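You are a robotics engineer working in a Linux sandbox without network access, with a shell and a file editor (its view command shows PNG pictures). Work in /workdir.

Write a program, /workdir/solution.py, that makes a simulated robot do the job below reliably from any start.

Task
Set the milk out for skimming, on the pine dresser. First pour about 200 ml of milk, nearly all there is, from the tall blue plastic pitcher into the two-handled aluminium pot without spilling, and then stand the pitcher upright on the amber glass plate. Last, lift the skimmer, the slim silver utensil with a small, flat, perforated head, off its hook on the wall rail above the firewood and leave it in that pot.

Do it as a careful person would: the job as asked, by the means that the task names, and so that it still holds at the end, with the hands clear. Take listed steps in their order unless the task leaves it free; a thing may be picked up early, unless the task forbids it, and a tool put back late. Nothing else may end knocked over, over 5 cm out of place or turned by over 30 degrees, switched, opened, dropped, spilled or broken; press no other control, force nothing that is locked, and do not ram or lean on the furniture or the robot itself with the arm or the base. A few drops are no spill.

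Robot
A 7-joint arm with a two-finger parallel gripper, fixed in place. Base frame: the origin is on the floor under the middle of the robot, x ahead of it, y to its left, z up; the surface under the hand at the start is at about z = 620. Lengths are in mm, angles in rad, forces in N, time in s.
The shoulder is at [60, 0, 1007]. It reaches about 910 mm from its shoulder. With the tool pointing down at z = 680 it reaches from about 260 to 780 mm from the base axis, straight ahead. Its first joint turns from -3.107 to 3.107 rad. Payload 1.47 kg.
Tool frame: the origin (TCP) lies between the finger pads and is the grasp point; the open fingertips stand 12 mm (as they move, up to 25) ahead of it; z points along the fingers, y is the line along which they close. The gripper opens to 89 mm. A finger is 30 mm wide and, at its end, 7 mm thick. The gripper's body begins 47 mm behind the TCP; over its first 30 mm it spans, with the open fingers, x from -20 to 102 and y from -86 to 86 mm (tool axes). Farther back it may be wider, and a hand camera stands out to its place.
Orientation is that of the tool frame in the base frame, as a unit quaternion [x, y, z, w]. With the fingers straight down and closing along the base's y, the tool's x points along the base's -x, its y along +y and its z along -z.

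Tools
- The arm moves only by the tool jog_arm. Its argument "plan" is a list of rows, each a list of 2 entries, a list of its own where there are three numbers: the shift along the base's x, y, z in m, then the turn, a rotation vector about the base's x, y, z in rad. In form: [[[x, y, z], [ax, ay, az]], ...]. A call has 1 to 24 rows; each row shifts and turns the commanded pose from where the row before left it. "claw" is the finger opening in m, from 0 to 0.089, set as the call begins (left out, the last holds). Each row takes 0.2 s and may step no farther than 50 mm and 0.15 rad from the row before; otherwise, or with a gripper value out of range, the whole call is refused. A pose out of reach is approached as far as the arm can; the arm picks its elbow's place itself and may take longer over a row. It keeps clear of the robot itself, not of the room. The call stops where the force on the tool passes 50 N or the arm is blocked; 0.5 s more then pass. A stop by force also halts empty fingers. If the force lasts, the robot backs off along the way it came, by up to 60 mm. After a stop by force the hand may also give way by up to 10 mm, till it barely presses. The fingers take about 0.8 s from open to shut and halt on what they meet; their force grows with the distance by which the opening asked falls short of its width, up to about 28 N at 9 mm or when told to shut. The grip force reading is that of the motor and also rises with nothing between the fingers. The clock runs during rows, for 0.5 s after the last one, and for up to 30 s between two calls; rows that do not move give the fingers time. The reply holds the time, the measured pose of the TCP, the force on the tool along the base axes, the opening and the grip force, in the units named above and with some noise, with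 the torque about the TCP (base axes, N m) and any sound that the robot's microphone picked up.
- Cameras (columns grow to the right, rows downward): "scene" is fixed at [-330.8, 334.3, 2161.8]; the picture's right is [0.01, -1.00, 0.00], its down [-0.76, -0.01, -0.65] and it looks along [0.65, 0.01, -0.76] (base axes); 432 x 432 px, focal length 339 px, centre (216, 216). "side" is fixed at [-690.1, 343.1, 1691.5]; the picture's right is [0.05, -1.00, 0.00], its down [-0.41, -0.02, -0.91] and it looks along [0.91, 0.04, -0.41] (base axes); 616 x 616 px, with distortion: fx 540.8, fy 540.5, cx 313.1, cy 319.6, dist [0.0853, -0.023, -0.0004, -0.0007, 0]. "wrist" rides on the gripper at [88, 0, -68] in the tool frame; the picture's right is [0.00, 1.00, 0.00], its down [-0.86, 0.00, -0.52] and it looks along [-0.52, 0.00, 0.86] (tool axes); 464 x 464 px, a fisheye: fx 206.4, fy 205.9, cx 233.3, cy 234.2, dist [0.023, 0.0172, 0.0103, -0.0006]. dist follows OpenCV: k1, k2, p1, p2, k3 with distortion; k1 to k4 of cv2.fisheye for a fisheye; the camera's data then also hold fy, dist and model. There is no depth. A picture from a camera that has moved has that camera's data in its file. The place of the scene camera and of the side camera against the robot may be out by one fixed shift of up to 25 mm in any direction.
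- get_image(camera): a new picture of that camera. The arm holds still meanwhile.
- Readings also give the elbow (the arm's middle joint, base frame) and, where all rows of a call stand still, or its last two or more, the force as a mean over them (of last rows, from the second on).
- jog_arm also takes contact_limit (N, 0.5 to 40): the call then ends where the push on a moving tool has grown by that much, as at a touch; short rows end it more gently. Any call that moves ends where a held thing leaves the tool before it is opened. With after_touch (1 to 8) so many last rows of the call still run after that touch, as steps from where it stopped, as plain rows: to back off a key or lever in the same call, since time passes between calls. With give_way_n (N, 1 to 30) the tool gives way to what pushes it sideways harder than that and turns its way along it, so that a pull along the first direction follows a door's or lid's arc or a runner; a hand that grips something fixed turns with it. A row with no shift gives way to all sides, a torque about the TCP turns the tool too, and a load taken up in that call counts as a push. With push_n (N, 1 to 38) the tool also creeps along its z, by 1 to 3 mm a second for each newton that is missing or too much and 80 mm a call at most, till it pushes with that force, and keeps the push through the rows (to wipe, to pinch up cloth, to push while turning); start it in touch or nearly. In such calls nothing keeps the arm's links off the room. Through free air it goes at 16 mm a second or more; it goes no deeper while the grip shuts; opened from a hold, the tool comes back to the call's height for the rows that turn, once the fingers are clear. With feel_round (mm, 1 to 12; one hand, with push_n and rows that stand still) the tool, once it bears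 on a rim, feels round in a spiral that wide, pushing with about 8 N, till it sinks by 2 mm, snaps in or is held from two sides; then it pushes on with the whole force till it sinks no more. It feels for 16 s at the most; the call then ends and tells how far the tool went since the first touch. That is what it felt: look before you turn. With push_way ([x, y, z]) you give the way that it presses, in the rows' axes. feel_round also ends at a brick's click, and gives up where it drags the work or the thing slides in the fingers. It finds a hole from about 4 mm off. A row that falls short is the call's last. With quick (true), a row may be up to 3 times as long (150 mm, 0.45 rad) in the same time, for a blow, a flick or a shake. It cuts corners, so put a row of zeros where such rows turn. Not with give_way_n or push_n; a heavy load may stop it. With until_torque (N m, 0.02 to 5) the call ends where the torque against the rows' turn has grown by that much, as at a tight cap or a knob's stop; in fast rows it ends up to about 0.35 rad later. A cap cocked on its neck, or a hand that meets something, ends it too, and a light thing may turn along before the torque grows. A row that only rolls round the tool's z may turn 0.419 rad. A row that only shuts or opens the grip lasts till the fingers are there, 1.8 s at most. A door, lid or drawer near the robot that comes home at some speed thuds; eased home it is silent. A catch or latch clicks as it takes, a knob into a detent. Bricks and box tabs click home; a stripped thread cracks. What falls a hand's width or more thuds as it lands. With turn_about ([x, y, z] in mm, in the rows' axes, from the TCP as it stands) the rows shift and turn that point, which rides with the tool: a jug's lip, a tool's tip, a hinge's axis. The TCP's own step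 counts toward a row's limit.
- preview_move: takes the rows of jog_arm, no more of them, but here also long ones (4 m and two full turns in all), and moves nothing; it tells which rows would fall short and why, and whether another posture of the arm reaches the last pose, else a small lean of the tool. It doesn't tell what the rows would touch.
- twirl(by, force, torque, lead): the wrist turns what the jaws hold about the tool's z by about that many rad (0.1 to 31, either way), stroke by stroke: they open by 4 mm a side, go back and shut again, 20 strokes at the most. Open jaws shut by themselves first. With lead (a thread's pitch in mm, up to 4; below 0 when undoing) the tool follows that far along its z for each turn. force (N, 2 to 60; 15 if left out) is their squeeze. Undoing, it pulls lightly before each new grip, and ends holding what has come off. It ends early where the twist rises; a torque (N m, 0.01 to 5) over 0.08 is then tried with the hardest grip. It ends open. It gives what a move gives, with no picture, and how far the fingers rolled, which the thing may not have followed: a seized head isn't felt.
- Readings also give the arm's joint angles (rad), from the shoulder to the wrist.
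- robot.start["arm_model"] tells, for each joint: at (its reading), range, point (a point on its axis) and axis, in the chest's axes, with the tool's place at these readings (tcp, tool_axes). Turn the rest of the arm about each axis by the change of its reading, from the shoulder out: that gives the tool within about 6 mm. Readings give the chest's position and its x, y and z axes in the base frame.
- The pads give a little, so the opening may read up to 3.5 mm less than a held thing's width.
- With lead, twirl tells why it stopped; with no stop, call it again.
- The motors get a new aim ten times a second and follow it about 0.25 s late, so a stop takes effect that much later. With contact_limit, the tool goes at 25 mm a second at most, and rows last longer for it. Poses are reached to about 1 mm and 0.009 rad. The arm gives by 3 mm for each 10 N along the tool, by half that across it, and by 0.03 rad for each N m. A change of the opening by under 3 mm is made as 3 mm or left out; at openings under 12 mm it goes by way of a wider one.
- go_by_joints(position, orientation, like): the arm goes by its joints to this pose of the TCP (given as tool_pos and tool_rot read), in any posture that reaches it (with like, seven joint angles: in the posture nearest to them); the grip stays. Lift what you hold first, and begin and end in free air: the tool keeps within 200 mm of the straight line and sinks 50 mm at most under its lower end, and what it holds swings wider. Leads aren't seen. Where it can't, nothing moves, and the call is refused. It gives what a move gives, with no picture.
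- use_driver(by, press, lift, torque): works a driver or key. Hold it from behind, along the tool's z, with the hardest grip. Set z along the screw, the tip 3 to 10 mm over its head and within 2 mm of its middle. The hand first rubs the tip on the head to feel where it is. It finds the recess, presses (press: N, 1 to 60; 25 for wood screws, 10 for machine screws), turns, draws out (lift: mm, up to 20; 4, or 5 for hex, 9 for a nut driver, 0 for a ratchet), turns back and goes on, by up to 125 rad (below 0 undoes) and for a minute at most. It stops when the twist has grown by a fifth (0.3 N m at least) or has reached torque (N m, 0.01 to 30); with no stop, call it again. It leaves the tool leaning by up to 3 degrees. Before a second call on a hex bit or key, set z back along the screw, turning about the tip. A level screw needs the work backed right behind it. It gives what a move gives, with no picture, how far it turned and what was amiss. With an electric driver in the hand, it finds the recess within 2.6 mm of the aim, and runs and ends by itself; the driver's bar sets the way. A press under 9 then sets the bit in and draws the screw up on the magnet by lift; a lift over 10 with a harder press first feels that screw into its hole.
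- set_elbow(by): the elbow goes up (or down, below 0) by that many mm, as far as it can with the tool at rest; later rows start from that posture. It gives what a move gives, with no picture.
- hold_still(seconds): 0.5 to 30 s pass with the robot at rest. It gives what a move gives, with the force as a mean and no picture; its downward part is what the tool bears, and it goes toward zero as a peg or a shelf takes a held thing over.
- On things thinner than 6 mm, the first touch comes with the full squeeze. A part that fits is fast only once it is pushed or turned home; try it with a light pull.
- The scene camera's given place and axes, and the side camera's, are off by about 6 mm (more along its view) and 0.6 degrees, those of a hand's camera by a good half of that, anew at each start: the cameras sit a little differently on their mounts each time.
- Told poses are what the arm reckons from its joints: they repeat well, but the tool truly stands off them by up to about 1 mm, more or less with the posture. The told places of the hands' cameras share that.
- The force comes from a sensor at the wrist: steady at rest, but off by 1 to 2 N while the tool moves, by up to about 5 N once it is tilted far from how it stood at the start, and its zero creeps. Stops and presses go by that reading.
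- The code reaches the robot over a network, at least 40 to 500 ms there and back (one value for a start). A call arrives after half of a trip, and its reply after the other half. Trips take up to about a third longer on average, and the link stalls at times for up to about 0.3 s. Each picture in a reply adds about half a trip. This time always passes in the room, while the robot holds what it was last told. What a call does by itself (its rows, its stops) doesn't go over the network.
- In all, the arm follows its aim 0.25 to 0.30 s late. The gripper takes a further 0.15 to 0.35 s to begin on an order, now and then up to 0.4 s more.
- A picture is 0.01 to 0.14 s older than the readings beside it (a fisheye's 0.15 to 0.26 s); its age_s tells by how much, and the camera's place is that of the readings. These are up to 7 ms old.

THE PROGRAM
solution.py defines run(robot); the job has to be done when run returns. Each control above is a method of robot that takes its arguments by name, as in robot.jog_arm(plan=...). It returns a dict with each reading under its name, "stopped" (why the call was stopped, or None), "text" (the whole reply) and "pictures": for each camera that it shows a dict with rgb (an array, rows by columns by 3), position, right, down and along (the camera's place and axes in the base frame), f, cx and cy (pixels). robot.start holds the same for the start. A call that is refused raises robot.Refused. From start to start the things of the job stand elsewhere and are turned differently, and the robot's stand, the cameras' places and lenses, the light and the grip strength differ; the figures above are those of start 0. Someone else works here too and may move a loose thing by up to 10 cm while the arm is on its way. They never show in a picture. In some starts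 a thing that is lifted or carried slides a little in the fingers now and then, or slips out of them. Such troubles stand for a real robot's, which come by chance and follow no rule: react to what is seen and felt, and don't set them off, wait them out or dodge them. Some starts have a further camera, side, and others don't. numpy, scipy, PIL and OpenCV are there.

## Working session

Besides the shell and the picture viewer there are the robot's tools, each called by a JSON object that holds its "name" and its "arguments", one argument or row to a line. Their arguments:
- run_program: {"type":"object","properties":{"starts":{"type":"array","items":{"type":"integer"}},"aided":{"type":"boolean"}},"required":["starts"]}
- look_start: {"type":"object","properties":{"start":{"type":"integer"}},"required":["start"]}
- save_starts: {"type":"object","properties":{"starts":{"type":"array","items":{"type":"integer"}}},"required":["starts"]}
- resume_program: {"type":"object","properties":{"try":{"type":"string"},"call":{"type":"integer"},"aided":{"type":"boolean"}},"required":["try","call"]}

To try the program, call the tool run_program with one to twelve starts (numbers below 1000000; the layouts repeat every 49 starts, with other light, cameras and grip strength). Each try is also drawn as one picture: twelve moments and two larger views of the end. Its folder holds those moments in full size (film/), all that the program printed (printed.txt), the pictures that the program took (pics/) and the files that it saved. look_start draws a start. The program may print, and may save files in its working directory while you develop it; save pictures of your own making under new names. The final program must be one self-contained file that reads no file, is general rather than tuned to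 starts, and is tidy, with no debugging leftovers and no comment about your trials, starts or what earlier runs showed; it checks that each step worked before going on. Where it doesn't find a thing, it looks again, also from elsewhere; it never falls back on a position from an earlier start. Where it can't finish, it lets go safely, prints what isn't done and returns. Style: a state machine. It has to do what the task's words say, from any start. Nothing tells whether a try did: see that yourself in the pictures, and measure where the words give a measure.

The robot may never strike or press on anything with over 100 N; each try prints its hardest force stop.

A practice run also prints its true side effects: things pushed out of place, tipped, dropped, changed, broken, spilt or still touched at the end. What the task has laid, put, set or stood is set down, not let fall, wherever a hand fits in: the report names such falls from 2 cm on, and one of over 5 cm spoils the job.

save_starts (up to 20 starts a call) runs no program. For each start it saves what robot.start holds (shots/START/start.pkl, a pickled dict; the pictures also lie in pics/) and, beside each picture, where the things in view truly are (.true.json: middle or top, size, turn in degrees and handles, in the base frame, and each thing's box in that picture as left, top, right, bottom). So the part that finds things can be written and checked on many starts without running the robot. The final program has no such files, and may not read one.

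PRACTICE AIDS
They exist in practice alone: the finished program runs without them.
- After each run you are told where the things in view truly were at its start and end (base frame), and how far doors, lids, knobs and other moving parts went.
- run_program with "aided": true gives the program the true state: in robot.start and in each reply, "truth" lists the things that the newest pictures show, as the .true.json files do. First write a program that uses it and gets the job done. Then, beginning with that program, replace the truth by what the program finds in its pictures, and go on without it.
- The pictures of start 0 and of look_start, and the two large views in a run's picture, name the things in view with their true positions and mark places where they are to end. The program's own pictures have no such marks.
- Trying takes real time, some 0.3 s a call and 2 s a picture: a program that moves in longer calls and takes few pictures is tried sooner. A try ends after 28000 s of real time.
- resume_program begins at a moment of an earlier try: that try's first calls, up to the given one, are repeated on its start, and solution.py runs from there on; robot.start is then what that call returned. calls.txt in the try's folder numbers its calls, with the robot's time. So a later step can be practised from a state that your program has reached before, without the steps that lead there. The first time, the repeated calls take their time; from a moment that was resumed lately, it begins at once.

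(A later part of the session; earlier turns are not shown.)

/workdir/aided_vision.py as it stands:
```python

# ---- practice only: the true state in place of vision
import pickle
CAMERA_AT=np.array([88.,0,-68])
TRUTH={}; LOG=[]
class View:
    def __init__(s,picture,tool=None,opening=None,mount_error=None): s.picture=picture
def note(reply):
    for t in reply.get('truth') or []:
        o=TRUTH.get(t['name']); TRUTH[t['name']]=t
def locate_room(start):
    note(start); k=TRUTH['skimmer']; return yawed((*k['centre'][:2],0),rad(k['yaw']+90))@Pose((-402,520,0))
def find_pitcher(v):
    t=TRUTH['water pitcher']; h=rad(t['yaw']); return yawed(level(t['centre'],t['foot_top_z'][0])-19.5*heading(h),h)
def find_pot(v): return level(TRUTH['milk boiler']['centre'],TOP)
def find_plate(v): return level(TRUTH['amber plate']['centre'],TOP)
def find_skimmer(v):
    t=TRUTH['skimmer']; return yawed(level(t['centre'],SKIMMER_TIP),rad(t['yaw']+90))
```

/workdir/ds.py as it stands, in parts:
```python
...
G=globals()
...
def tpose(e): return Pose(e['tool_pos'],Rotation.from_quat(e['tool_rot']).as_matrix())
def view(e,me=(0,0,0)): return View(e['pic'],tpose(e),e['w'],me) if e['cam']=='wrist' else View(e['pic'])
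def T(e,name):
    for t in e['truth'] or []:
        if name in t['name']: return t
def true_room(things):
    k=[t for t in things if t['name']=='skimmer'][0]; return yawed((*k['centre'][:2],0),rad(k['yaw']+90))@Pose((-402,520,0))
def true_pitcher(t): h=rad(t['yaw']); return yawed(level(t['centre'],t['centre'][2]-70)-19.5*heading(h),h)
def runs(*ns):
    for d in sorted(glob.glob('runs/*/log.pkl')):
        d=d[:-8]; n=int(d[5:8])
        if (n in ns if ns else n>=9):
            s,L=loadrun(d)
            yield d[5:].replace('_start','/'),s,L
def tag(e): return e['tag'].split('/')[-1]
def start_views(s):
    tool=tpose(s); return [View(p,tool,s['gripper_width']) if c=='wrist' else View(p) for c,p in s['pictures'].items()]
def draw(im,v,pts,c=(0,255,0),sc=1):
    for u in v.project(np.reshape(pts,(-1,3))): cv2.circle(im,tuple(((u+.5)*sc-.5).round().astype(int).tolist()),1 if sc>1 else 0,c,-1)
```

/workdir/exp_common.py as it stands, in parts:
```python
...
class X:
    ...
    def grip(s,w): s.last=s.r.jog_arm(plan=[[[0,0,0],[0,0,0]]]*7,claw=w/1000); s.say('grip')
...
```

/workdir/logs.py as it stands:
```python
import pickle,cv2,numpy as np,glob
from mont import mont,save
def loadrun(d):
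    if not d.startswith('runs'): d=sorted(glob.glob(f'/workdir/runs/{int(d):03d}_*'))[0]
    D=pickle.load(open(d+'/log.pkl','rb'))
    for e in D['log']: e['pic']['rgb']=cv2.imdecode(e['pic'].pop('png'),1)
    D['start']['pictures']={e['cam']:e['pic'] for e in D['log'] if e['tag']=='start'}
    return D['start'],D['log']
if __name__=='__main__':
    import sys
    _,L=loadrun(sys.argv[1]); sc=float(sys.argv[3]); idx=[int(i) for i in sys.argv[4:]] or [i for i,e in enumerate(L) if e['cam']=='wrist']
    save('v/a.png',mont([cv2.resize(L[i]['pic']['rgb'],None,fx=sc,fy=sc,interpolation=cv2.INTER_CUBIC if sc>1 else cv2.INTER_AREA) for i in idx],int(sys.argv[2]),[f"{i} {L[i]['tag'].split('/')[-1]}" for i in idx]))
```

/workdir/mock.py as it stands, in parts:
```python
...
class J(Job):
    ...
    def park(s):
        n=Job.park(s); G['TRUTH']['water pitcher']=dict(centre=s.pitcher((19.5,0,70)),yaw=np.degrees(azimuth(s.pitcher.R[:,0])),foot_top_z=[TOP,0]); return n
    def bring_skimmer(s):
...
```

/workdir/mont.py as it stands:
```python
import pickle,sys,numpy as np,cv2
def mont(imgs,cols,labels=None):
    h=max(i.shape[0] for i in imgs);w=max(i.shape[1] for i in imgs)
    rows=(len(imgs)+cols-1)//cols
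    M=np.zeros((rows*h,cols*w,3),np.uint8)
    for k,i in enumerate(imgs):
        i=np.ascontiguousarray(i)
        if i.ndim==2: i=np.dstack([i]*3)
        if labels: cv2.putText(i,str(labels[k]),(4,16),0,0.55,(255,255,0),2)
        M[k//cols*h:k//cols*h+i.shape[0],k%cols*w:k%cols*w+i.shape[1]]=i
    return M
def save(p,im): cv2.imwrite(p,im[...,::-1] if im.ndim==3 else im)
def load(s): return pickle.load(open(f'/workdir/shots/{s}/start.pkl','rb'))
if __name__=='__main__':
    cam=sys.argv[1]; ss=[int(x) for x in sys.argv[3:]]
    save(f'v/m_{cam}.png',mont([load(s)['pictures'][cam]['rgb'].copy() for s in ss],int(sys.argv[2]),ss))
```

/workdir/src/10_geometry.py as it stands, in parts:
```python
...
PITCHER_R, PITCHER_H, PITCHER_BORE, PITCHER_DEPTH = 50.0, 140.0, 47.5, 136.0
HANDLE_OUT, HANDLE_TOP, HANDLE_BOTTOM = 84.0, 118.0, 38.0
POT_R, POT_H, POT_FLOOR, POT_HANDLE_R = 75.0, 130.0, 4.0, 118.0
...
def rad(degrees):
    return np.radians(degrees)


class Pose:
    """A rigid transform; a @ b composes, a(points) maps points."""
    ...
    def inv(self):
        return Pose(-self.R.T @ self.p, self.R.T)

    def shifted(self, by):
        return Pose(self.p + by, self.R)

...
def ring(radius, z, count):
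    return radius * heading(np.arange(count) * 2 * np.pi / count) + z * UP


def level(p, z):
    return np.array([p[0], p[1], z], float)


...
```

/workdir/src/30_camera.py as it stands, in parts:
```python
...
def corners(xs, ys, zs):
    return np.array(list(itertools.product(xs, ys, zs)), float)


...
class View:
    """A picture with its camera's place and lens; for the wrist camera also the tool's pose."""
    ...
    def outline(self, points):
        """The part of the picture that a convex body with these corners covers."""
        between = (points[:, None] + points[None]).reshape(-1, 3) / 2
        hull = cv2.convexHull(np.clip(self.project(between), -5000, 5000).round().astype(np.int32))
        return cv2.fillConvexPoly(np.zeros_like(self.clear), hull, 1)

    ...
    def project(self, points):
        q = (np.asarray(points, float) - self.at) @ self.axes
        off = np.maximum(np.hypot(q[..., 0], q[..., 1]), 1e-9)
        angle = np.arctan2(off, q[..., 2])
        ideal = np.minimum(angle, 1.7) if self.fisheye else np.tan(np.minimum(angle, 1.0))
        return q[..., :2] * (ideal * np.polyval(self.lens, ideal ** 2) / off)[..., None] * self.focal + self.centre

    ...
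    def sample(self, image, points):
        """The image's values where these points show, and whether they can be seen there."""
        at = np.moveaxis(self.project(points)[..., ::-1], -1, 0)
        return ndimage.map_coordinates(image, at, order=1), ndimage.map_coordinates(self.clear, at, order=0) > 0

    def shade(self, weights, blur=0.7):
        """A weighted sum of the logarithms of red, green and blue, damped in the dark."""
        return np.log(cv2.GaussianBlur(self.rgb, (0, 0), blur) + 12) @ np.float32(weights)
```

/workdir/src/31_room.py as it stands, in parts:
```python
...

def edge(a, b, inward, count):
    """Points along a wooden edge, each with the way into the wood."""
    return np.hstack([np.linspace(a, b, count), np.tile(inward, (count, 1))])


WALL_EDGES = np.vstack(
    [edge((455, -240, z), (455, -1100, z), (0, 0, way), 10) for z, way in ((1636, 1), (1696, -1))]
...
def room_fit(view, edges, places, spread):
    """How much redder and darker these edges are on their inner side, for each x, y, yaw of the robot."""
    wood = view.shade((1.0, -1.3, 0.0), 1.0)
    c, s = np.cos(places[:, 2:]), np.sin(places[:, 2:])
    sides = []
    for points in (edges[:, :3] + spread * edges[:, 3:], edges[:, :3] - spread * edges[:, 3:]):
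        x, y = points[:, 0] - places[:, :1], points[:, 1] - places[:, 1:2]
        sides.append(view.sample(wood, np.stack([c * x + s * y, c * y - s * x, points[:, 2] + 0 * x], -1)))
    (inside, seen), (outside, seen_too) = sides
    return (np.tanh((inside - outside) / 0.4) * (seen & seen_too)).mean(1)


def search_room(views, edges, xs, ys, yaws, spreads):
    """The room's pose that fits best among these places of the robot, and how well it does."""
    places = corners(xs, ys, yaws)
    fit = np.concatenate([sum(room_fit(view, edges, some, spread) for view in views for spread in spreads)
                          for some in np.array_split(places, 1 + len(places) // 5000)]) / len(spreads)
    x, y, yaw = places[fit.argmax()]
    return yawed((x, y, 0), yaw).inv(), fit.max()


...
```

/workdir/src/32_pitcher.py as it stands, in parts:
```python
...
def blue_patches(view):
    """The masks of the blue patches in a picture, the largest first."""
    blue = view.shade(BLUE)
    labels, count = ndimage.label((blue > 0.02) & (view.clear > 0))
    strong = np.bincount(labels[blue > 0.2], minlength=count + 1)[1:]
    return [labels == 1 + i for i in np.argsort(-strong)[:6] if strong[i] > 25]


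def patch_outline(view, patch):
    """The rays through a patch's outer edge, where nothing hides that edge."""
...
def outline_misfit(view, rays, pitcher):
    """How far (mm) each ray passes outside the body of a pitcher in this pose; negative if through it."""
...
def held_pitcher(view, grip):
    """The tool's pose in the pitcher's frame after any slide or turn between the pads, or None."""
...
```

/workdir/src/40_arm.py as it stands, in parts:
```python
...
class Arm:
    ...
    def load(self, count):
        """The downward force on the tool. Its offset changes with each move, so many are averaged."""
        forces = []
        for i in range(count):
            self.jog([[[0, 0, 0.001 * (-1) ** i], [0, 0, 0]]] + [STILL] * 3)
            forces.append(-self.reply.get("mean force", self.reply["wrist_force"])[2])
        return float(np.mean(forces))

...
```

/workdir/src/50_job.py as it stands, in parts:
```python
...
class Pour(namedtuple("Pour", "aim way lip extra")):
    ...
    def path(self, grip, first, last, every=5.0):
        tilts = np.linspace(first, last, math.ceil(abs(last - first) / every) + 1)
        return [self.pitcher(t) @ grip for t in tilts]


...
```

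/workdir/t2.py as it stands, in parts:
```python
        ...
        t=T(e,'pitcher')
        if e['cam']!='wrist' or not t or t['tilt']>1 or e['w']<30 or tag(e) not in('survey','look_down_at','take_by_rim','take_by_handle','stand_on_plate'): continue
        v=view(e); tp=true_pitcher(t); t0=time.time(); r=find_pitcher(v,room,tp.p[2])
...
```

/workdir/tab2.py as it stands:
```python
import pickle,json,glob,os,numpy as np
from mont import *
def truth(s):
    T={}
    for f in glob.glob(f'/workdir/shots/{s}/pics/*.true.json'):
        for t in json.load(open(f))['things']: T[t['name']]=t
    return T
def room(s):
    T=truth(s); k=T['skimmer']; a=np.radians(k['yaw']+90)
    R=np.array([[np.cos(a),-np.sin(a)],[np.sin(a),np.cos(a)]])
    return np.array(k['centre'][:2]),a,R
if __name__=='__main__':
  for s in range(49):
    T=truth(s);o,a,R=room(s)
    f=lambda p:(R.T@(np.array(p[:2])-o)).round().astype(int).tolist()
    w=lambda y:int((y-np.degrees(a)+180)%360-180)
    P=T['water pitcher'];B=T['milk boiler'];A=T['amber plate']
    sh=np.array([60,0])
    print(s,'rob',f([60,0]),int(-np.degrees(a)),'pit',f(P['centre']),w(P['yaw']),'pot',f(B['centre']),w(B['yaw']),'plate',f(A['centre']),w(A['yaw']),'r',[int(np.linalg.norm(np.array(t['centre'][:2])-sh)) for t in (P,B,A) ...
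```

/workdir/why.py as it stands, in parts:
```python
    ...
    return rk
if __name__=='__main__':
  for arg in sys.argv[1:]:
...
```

View /workdir/v/a.png

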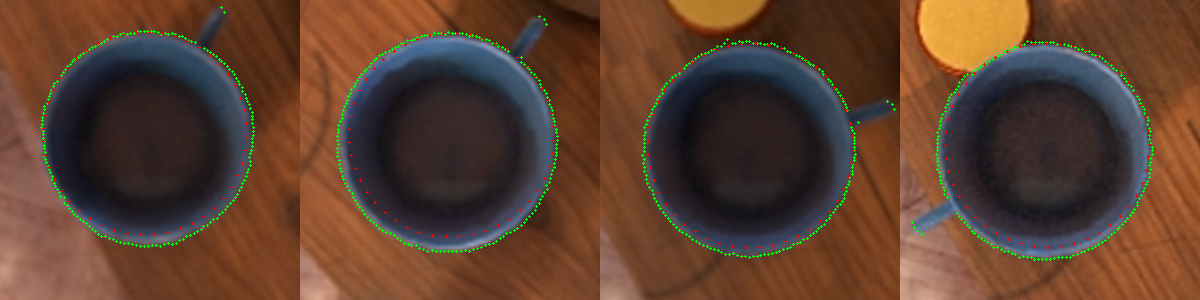

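```bash
cd /workdir && cat > t3.py <<'E'
from ds import *
import copy
def data(L):
    D=[]
    for i,e in enumerate(L):
        t=T(e,'pitcher')
        if e['cam']!='wrist' or not t or t['tilt']>0 or tag(e) not in('survey','look_down_at','take_by_rim','take_by_handle'): continue
        v=view(e); tp=true_pitcher(t); ex=v.outline(tp(PITCHER_HULL[::3]))>0
        P=[p for p in blue_patches(v) if ex[p].mean()>.3]
        if P and tp.p[2]<866: D.append((i,v,patch_outline(v,np.any(P,0))@v.tool.R,tp))
    return D
def res(x,D):
    out=[]
    for i,v,r,tp in D:
        w=copy.copy(v); w.at=v.at+v.tool.R@x[:3]; Rr=Rotation.from_rotvec(rad(x[3:6])).as_matrix()
        d=np.linalg.norm(tp((0,0,70))-v.at)
        out.append(outline_misfit(w,r@Rr.T@v.tool.R.T,tp)-x[6]*d/206)
    return out
if __name__=='__main__':
  for n,s,L in runs():
    D=data(L); x=np.zeros(7)
    for sc in (5,1): x=least_squares(lambda x:np.concatenate(res(x,D)),x,loss='cauchy',f_scale=sc,x_scale=[1,1,1,.2,.2,.2,.3],jac='3-point',diff_step=None).x
    A=D[0][1].tool.R.T@D[0][1].axes
    print(n,'t',x[:3],'cam axes',x[:3]@A,'rot',x[3:6].round(2).tolist(),'bias px %.2f'%x[6],[(i,round(float(np.median(np.abs(r))),1)) for (i,*_),r in zip(D,res(x,D))])
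E
python t3.py
```

```text
009/19 t [ 2.5 -0.1  0.5] cam axes [-0.1 -2.4 -0.8] rot [-0.66, -1.31, -0.21] bias px 1.98 [(3, 0.7), (4, 2.6), (5, 1.8), (6, 4.6), (11, 0.6), (12, 1.2), (13, 0.9)]
010/0 t [-8.5  4.1  2.5] cam axes [4.1 6.  6.5] rot [0.39, 0.41, 0.41] bias px 1.85 [(3, 0.6), (4, 0.4), (5, 0.8), (6, 2.1), (12, 3.2), (13, 1.0)]
010/1 t [ 5.8  2.7 -1. ] cam axes [ 2.7 -4.4 -3.9] rot [0.0, -0.44, -0.57] bias px 1.49 [(3, 1.7), (4, 3.4), (5, 0.8), (6, 1.3), (12, 1.9), (13, 1.3), (14, 1.0)]
010/2 t [-4.2  3.2  0.2] cam axes [3.2 3.5 2.3] rot [-0.38, 0.75, 0.22] bias px 1.75 [(3, 1.6), (4, 0.6), (5, 2.0), (6, 0.5), (12, 1.0), (13, 1.6), (14, 1.1)]
010/3 t [-3.6 -0.6 -4.9] cam axes [-0.6  5.6 -2.3] rot [0.62, 0.41, -0.54] bias px 1.27 [(3, 1.2), (4, 0.9), (5, 0.4), (6, 0.5), (12, 4.1), (13, 3.2), (14, 4.4)]
010/4 t [-2.5  9.9  3.6] cam axes [9.9 0.3 4.4] rot [2.05, 0.96, -1.34] bias px 1.84 [(3, 1.0), (4, 3.2), (5, 1.2), (6, 0.6), (12, 0.8), (13, 0.8), (14, 1.2)]
010/5 t [ 0.3  4.2 -7.8] cam axes [ 4.2  3.8 -6.8] rot [-0.14, 0.95, 0.42] bias px 1.72 [(3, 0.8), (4, 1.6), (5, 1.2), (6, 0.5), (12, 0.7), (13, 1.8), (14, 2.3)]
```

```bash
cd /workdir && cat > t2.py <<'E'
from ds import *
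for n,s,L in runs():
    out=[]; grip=None
    for i,e in enumerate(L):
        t=T(e,'pitcher')
        if e['cam']!='wrist' or not t: continue
        if e['w']>12 or e['w']<1: grip=None; continue
        v=view(e); tp=true_pitcher(t)
        if grip is None: grip=tp.inv()@v.tool; out.append('\n   ')
        r=held_pitcher(v,grip)
        if r is None: out.append(f'{i}:None'); continue
        d=grip.inv()@r[0]; out.append(f"{i}:({d.p[0]:.0f},{d.p[2]:.0f},{np.degrees(np.arctan2(d.R[0,2],d.R[0,0])):.0f}) {r[1]:.2f}/{r[2]} t{t['tilt']}")
    print(n,' '.join(out))
E
python t2.py
```

```text
009/19 
    6:(-11,-2,3) 0.86/118 t0 7:(-11,-3,3) 0.81/118 t1 8:(-10,-3,7) 0.70/116 t0 9:(-8,-0,9) 0.56/126 t54 10:(-10,-1,9) 0.69/117 t2 
    13:(3,5,-3) 0.78/157 t0 14:(5,4,-4) 0.75/157 t0 15:(-4,2,2) 0.61/157 t0 16:(-5,3,2) 0.68/157 t0
010/0 
    6:(-19,4,10) 0.56/117 t0 7:(-19,4,10) 0.65/116 t1 8:(-19,3,10) 0.60/120 t0 9:(-18,5,11) 0.49/142 t55 11:(-18,3,11) 0.62/122 t1
010/1 
    6:(5,-4,1) 0.87/114 t0 7:(5,-2,0) 0.88/116 t1 8:(4,-5,1) 0.82/116 t1 9:(4,-1,1) 0.85/115 t54 11:(4,-4,2) 0.85/115 t2 
    14:(-0,16,1) 0.65/155 t0 15:(-15,6,10) 0.59/155 t0 16:(3,14,1) 0.65/155 t1 17:(-8,0,6) 0.67/155 t0
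010/2 
    6:(-3,-1,-1) 0.82/113 t0 7:(-3,-1,-0) 0.83/113 t1 8:(-2,0,5) 0.66/113 t1 9:(-2,3,5) 0.55/150 t54 11:(-2,1,4) 0.63/111 t0 
    14:(-4,12,1) 0.68/158 t0 15:(-3,11,0) 0.69/158 t0 16:(4,6,-4) 0.82/157 t1 17:(-2,4,0) 0.71/157 t0
010/3 
    6:(-4,-3,1) 1.00/115 t0 7:(-4,-3,1) 1.00/115 t1 8:(-4,-5,2) 0.89/117 t1 9:(-3,-3,1) 0.74/141 t55 11:(-5,-7,5) 0.90/119 t1 
    14:(2,3,-1) 0.99/157 t0 15:(1,3,-0) 0.99/156 t0
010/4 
    6:(4,0,-1) 0.80/112 t0 7:(4,-1,-0) 0.75/112 t1 8:(3,-1,0) 0.74/112 t1 9:(6,2,6) 0.60/137 t52 11:(2,-1,3) 0.65/127 t3 
    14:(-2,18,1) 0.65/157 t0 15:(-3,18,1) 0.66/155 t0 16:(-4,18,2) 0.61/155 t0 17:(-3,18,2) 0.65/156 t0
010/5 
    6:(2,-9,-1) 0.84/111 t0 7:(2,-9,-0) 0.85/111 t1 8:(2,-9,-1) 0.82/113 t1 9:(2,-7,5) 0.70/113 t54 11:(3,-10,-3) 0.81/116 t3 
    14:(4,4,-0) 0.99/156 t0 15:(4,4,0) 1.00/155 t0 16:(20,0,15) 0.85/147 t13 17:(24,-1,14) 0.93/148 t13 18:(25,-2,13) 0.94/148 t13 19:(-81,63,57) 0.37/143 t41 20:(-5,11,27) 0.81/150 t26 21:(-16,19,60) 0.99/138 t62 22:(-15,18,60) 0.99/138 t60 23:(-15,18,59) 1.00/137 t60 24:(-17,21,69) 0.99/135 t70
```

```bash
cd /workdir && cat > t2.py <<'E'
from ds import *
ims=[]
for n in (1,5,8,13,20,30):
    s=load(n); v=[v for v in start_views(s) if v.tool][0]; h=s['gripper_width']/2
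    im=cv2.resize((np.sqrt(v.rgb/255)*255).astype(np.uint8),None,fx=4,fy=4,interpolation=cv2.INTER_CUBIC)
    for sg in(1,-1):
        C=[(-15,h,-25),(-15,h,12),(15,h,12),(15,h+7,12),(15,h+7,-25)]
        for a,b in zip(C,C[1:]): draw(im,v,v.tool(np.linspace(a,b,8)*(1,sg,1)),sc=4)
    ims.append(np.hstack([im[1000:1500,380:740],im[1000:1500,1130:1490]]))
save('v/a.png',cv2.resize(mont(ims,3),None,fx=.7,fy=.7,interpolation=cv2.INTER_AREA))
E
python t2.py
```

```text
(no output)
```

View /workdir/v/a.png

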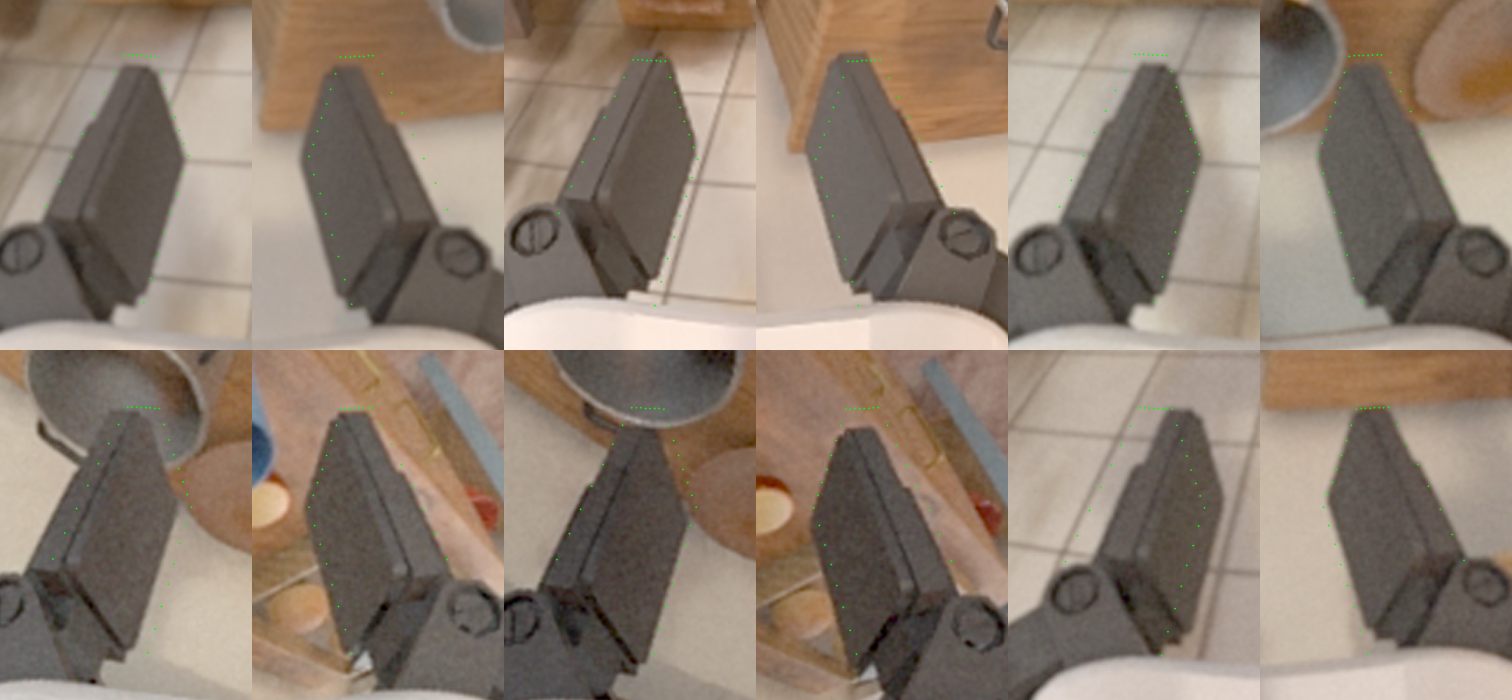

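```bash
cd /workdir && python - <<'E'
s=open('/workdir/src/30_camera.py').read()
s+='''
    def contrast(self, image, inside, outside, scale):
        """How clearly the image is higher at the points inside than at those outside, over their last axis."""
        (high, seen), (low, seen_too) = self.sample(image, inside), self.sample(image, outside)
        return (np.tanh((high - low) / scale) * (seen & seen_too)).mean(-1)


def edge(a, b, inward, count):
    """Points along a thing's edge, each with the way into the thing."""
    return np.hstack([np.linspace(a, b, count), np.tile(inward, (count, 1))])


# The outline of a wide open finger as the wrist camera sees it; y is counted from the pad.
FINGER_EDGES = np.vstack([edge((-15, 0, -22), (-15, 0, 9), (0, 1, 0), 10), edge((-11, 0, 12), (11, 0, 12), (0, 1, 0), 8),
                          edge((15, 1.5, 12), (15, 5.5, 12), (0, 0, -1), 6), edge((15, 7, 9), (15, 7, -2), (0, -1, 0), 4),
                          edge((15, 8, -8), (15, 8, -22), (0, -1, 0), 5)])


def find_mount_error(shots):
    """How far the wrist camera sits off its told place, from (picture, tool, opening) with open fingers."""
    views = [(View(picture), tool, opening) for picture, tool, opening in shots]
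    error = np.zeros(3)
    for reach, spread in ((18.0, 2.2), (4.0, 1.0), (1.0, 0.7)):
        steps = np.linspace(-reach, reach, 17)
        errors, fit = error + corners(steps, steps, steps), 0
        for (view, tool, opening), side in itertools.product(views, (1, -1)):
            inside, outside = ((FINGER_EDGES[:, :3] + way * FINGER_EDGES[:, 3:] + (0, opening / 2, 0)) * (1, side, 1)
                               for way in (spread, -spread))
            fit += view.contrast(view.shade((-1, 0, 0)), tool(inside - errors[:, None]), tool(outside - errors[:, None]), 1.0)
        error = errors[fit.argmax()]
    return error
'''
open('/workdir/src/30_camera.py','w').write(s)
s=open('/workdir/src/31_room.py').read()
i=s.index("def edge("); j=s.index("WALL_EDGES =")
s=s[:i]+s[j:]
i=s.index("    wood = view.shade"); j=s.index("def search_room")
s=s[:i]+'''    c, s, sides = np.cos(places[:, 2:]), np.sin(places[:, 2:]), []
    for points in (edges[:, :3] + spread * edges[:, 3:], edges[:, :3] - spread * edges[:, 3:]):
        x, y = points[:, 0] - places[:, :1], points[:, 1] - places[:, 1:2]
        sides.append(np.stack([c * x + s * y, c * y - s * x, points[:, 2] + 0 * x], -1))
    return view.contrast(view.shade((1.0, -1.3, 0.0), 1.0), *sides, 0.4)


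'''+s[j:]
open('/workdir/src/31_room.py','w').write(s)
E
cat > t2.py <<'E'
from ds import *
E=[];O=[]
for n in range(60):
    s=load(n); sh=(s['pictures']['wrist'],tpose(s),s['gripper_width']); e=find_mount_error([sh]); v=View(sh[0]); A=sh[1].R.T@v.axes; E.append([*e,*(e@A)])
    im=v.shade((-1,0,0)); o=[]
    for a,b in((0,10),(10,18),(18,24),(24,28),(28,33)):
        F=FINGER_EDGES[a:b]; offs=np.arange(-2,2.01,.1)
        f=sum(v.contrast(im,*[sh[1]((F[:,:3]+(offs[:,None,None]+w)*F[:,3:]+(0,sh[2]/2,0))*(1,sd,1)-e) for w in(.5,-.5)],2) for sd in(1,-1)); o.append(offs[f.argmax()])
    O.append(o)
np.set_printoptions(precision=2);print(np.mean(E,0),np.std(E,0),np.abs(E).max(0)); print(np.median(O,0),np.std(O,0))
for n,s,L in runs():
    S=[(e['pic'],tpose(e),e['w']) for e in L if e['cam']=='wrist' and e['w']>87]
    print(n,find_mount_error(S[:3]),np.std([find_mount_error([x]) for x in S],0))
E
python t2.py
```

```text
[-1.07  0.62  1.23  0.62  0.28  1.61] [3.19 2.3  3.81 2.3  2.72 4.16] [ 9.75  6.12  9.88  6.13  8.95 13.5 ]
[ 0.25 -0.2   0.2   0.1   0.  ] [0.12 0.09 0.16 0.14 0.16]
009/19 [-2.88  1.75 -0.75] [0.5  0.67 0.57]
010/0 [-6.12  2.    2.38] [0.24 0.71 0.15]
010/1 [ 2.62  2.12 -0.75] [0.57 0.47 0.53]
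010/2 [-1.62  2.38  2.12] [0.44 0.35 0.3 ]
010/3 [-1.25  0.   -2.38] [0.31 0.62 0.27]
010/4 [-0.5   4.5   5.38] [0.39 0.5  0.36]
010/5 [ 2.25  1.5  -4.38] [0.8  0.34 0.84]
```

```bash
cd /workdir && cat >> ds.py <<'E'
def mount(name,L):
    f='v/mount.pkl'; C=pickle.load(open(f,'rb')) if os.path.exists(f) else {}
    if name not in C:
        C[name]=find_mount_error([(e['pic'],tpose(e),e['w']) for e in L if e['cam']=='wrist' and e['w']>87][:3]); pickle.dump(C,open(f,'wb'))
    return C[name]
E
cat > t3.py <<'E'
from ds import *
for n,s,L in runs(*[int(a) for a in sys.argv[1:]]):
    me=mount(n,L); out=[]
    for i,e in enumerate(L):
        t=T(e,'pitcher')
        if e['cam']!='wrist' or not t or t['tilt']>0 or tag(e) not in('survey','look_down_at','take_by_rim','take_by_handle'): continue
        v=view(e,me); tp=true_pitcher(t); ex=v.outline(tp(PITCHER_HULL[::3]))>0
        P=[p for p in blue_patches(v) if ex[p].mean()>.3]
        if not P or tp.p[2]>866: continue
        r=patch_outline(v,np.any(P,0)); d=np.linalg.norm(tp((0,0,70))-v.at)
        f=least_squares(lambda x:outline_misfit(v,r,tp.shifted((x[0],x[1],0)))-x[2]*d/206,np.zeros(3),loss='cauchy',f_scale=1)
        out.append(f"{tag(e)[-4:]}({f.x[0]:.0f},{f.x[1]:.0f}) b{f.x[2]:.1f}")
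    print(n,' '.join(out))
E
python t3.py
```

```text
009/19 rvey(1,3) b1.6 n_at(2,3) b1.8 _rim(-1,3) b1.6 _rim(-2,6) b-0.6 n_at(-1,1) b1.9 ndle(-3,-1) b1.6 ndle(-3,-1) b1.6
010/0 rvey(1,1) b1.8 n_at(1,0) b2.2 _rim(-1,1) b2.2 _rim(-3,3) b1.3 n_at(-2,-2) b1.9 ndle(-1,-2) b1.7
010/1 rvey(1,-0) b0.7 n_at(2,2) b1.9 _rim(3,-1) b1.4 _rim(-1,-3) b-2.2 n_at(-2,2) b1.9 ndle(-5,3) b1.2 ndle(-4,3) b1.1
010/2 rvey(-2,3) b0.8 n_at(-2,0) b2.0 _rim(-5,-1) b1.8 _rim(-4,-0) b2.1 n_at(-2,2) b1.8 ndle(-2,0) b1.7 ndle(-2,-0) b2.7
010/3 rvey(4,-1) b0.5 n_at(3,1) b1.3 _rim(1,2) b0.8 _rim(-1,3) b-0.5 n_at(-2,2) b1.4 ndle(-6,2) b0.7 ndle(-5,2) b0.4
010/4 rvey(2,-3) b1.2 n_at(1,-2) b1.7 _rim(-1,-3) b1.8 _rim(-4,-3) b-0.6 n_at(-2,-1) b1.9 ndle(-1,-1) b1.6 ndle(-1,-3) b1.9
010/5 rvey(-3,0) b1.2 n_at(-3,2) b1.4 _rim(-3,2) b1.7 _rim(-4,3) b0.8 n_at(-3,-0) b1.5 ndle(-7,1) b1.7 ndle(-6,-0) b1.6
```

```bash
cd /workdir && cat > t4.py <<'E'
from ds import *
import copy
D=[]
for n,s,L in runs(*[int(a) for a in sys.argv[1:]]):
    me=mount(n,L)
    for i,e in enumerate(L):
        t=T(e,'pitcher')
        if e['cam']!='wrist' or not t or t['tilt']>0 or tag(e) not in('survey','look_down_at','take_by_rim','take_by_handle'): continue
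        v=view(e,me); tp=true_pitcher(t); ex=v.outline(tp(PITCHER_HULL[::3]))>0
        P=[p for p in blue_patches(v) if ex[p].mean()>.3]
        if P and tp.p[2]<866: D.append((n,tag(e),v,patch_outline(v,np.any(P,0))[::2],tp))
def res(x):
    G['PITCHER_HULL']=np.vstack([ring(50+x[0],0,48),ring(50+x[1],140+x[2],48)]); out=[]
    for n,tg,v,r,tp in D:
        w=copy.copy(v); w.at=v.at+v.tool.R@x[4:7]; d=np.linalg.norm(tp((0,0,70))-v.at)
        out.append(outline_misfit(w,r,tp@Pose((x[3],0,0)))-x[7]*d/206)
    return out
f=least_squares(lambda x:np.concatenate(res(x-10)),np.zeros(8)+10,loss='cauchy',f_scale=1.5,diff_step=1e-3,max_nfev=20)
print('foot r, rim r, h, centre, mount xyz, px',(f.x-10).round(2).tolist(),np.median(np.abs(f.fun)))
n,tg,v,r,tp=[d for d in D if d[1]=='take_by_rim'][5]; n2,tg2,v2,r2,tp2=[d for d in D if d[1]=='take_by_handle'][5]
ims=[]
for v,r,tp in((v,r,tp),(v2,r2,tp2)):
    im=cv2.resize((np.sqrt(v.rgb/255)*255).astype(np.uint8),None,fx=2.5,fy=2.5,interpolation=cv2.INTER_CUBIC); draw(im,v,v.at+r*200,sc=2.5); draw(im,v,tp(np.vstack([ring(50,0,48),ring(50,140,48)])),(255,0,0),2.5); ims.append(im[250:900,350:1050])
save('v/a.png',mont(ims,2))
E
python t4.py
```

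```text
foot r, rim r, h, centre, mount xyz, px [1.46, 2.26, -0.3, 2.43, 0.71, 0.45, -2.13, 0.27] 1.1433916197603449
```

View /workdir/v/a.png

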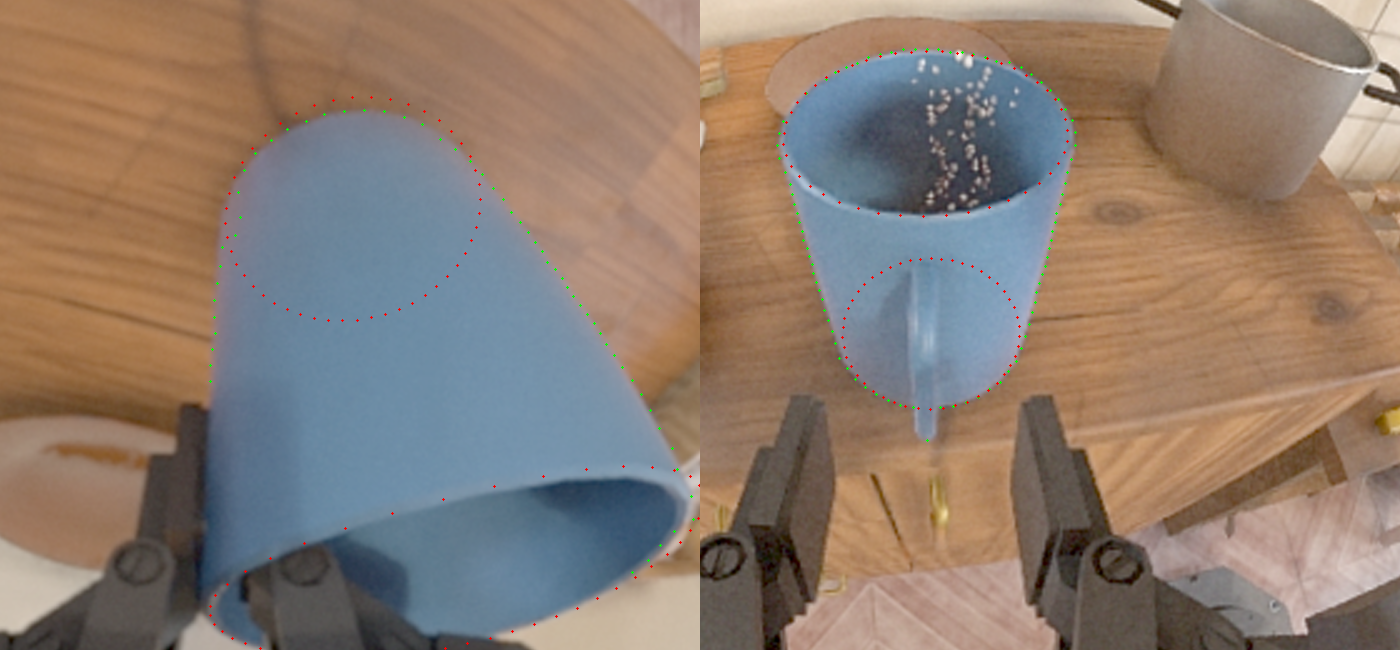

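```bash
cd /workdir
python - <<'E'
s=open('/workdir/src/30_camera.py').read()
i=s.index("FINGER_EDGES = "); j=s.index("def find_mount_error")
s=s[:i]+'''FINGER_EDGES = np.vstack([edge((-14, 0.2, -23), (-14, 0.2, 7), (0, 1, 0), 10),
                          edge((-10, -0.2, 10.3), (12, -0.2, 10.3), (0, 1, 0), 8),
                          edge((16, 1.5, 10.1), (16, 5.5, 10.1), (0, 0, -1), 6),
                          edge((16, 6.9, 7), (16, 6.9, -4), (0, -1, 0), 4),
                          edge((16, 8, -10), (16, 8, -24), (0, -1, 0), 5)])


'''+s[j:]
open('/workdir/src/30_camera.py','w').write(s)
E
sed -i 's/^PITCHER_R, PITCHER_H, PITCHER_BORE, PITCHER_DEPTH = .*/PITCHER_R, PITCHER_H = 52.0, 140.0/; s/^HANDLE_OUT, HANDLE_TOP, HANDLE_BOTTOM = 84.0/HANDLE_OUT, HANDLE_TOP, HANDLE_BOTTOM = 82.0/' src/10_geometry.py
sed -i 's/-19.5\*heading/-17*heading/' ds.py aided_vision.py; sed -i 's/s.pitcher((19.5,0,70))/s.pitcher((17,0,70))/' mock.py; rm v/mount.pkl
cat >> ds.py <<'E'
def rect(v,c,z,half,step=1.5,R=np.eye(3)):
    u=np.arange(half,-half,-step); P=level(c,z)+u[:,None,None]*R[:,0]+u[None,:,None]*R[:,1]; uv=v.project(P).astype(np.float32)
    im=cv2.remap(np.clip(np.sqrt(v.rgb/255)*330-50,0,255).astype(np.uint8),uv[...,0],uv[...,1],cv2.INTER_CUBIC); im[cv2.remap(v.clear,uv[...,0],uv[...,1],cv2.INTER_NEAREST)==0]//=3
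    return im
E
cat > t2.py <<'E'
from ds import *
rows=[[],[],[],[],[],[]]
for n,s,L in runs():
    me=mount(n,L); R=true_room(sum([e['truth'] or [] for e in L[:3]],[])).R; W=[e for e in L if e['cam']=='wrist']
    pot=T(L[3],'boiler')['centre']; pl=T(L[3],'plate')['centre']; f=lambda t,k:view([e for e in W if tag(e)==t][k],me)
    rows[0].append(rect(f('survey',0),pot,995,150,R=R)); rows[1].append(rect(f('bring_to_pot',0),pot,995,150,R=R)); rows[2].append(rect(f('bring_to_pot',1),pot,995,150,R=R))
    rows[3].append(rect(f('survey',0),pl,889,150,R=R)); rows[4].append(rect(f('look_down_at',0),pl,889,150,R=R))
    rows[5].append(rect(f('stand_on_plate',1),pl,889,150,R=R) if any(tag(e)=='stand_on_plate' for e in W) else rows[4][-1]*0)
save('v/a.png',mont(sum(rows,[]),7))
E
python t2.py
```

```text
(no output)
```

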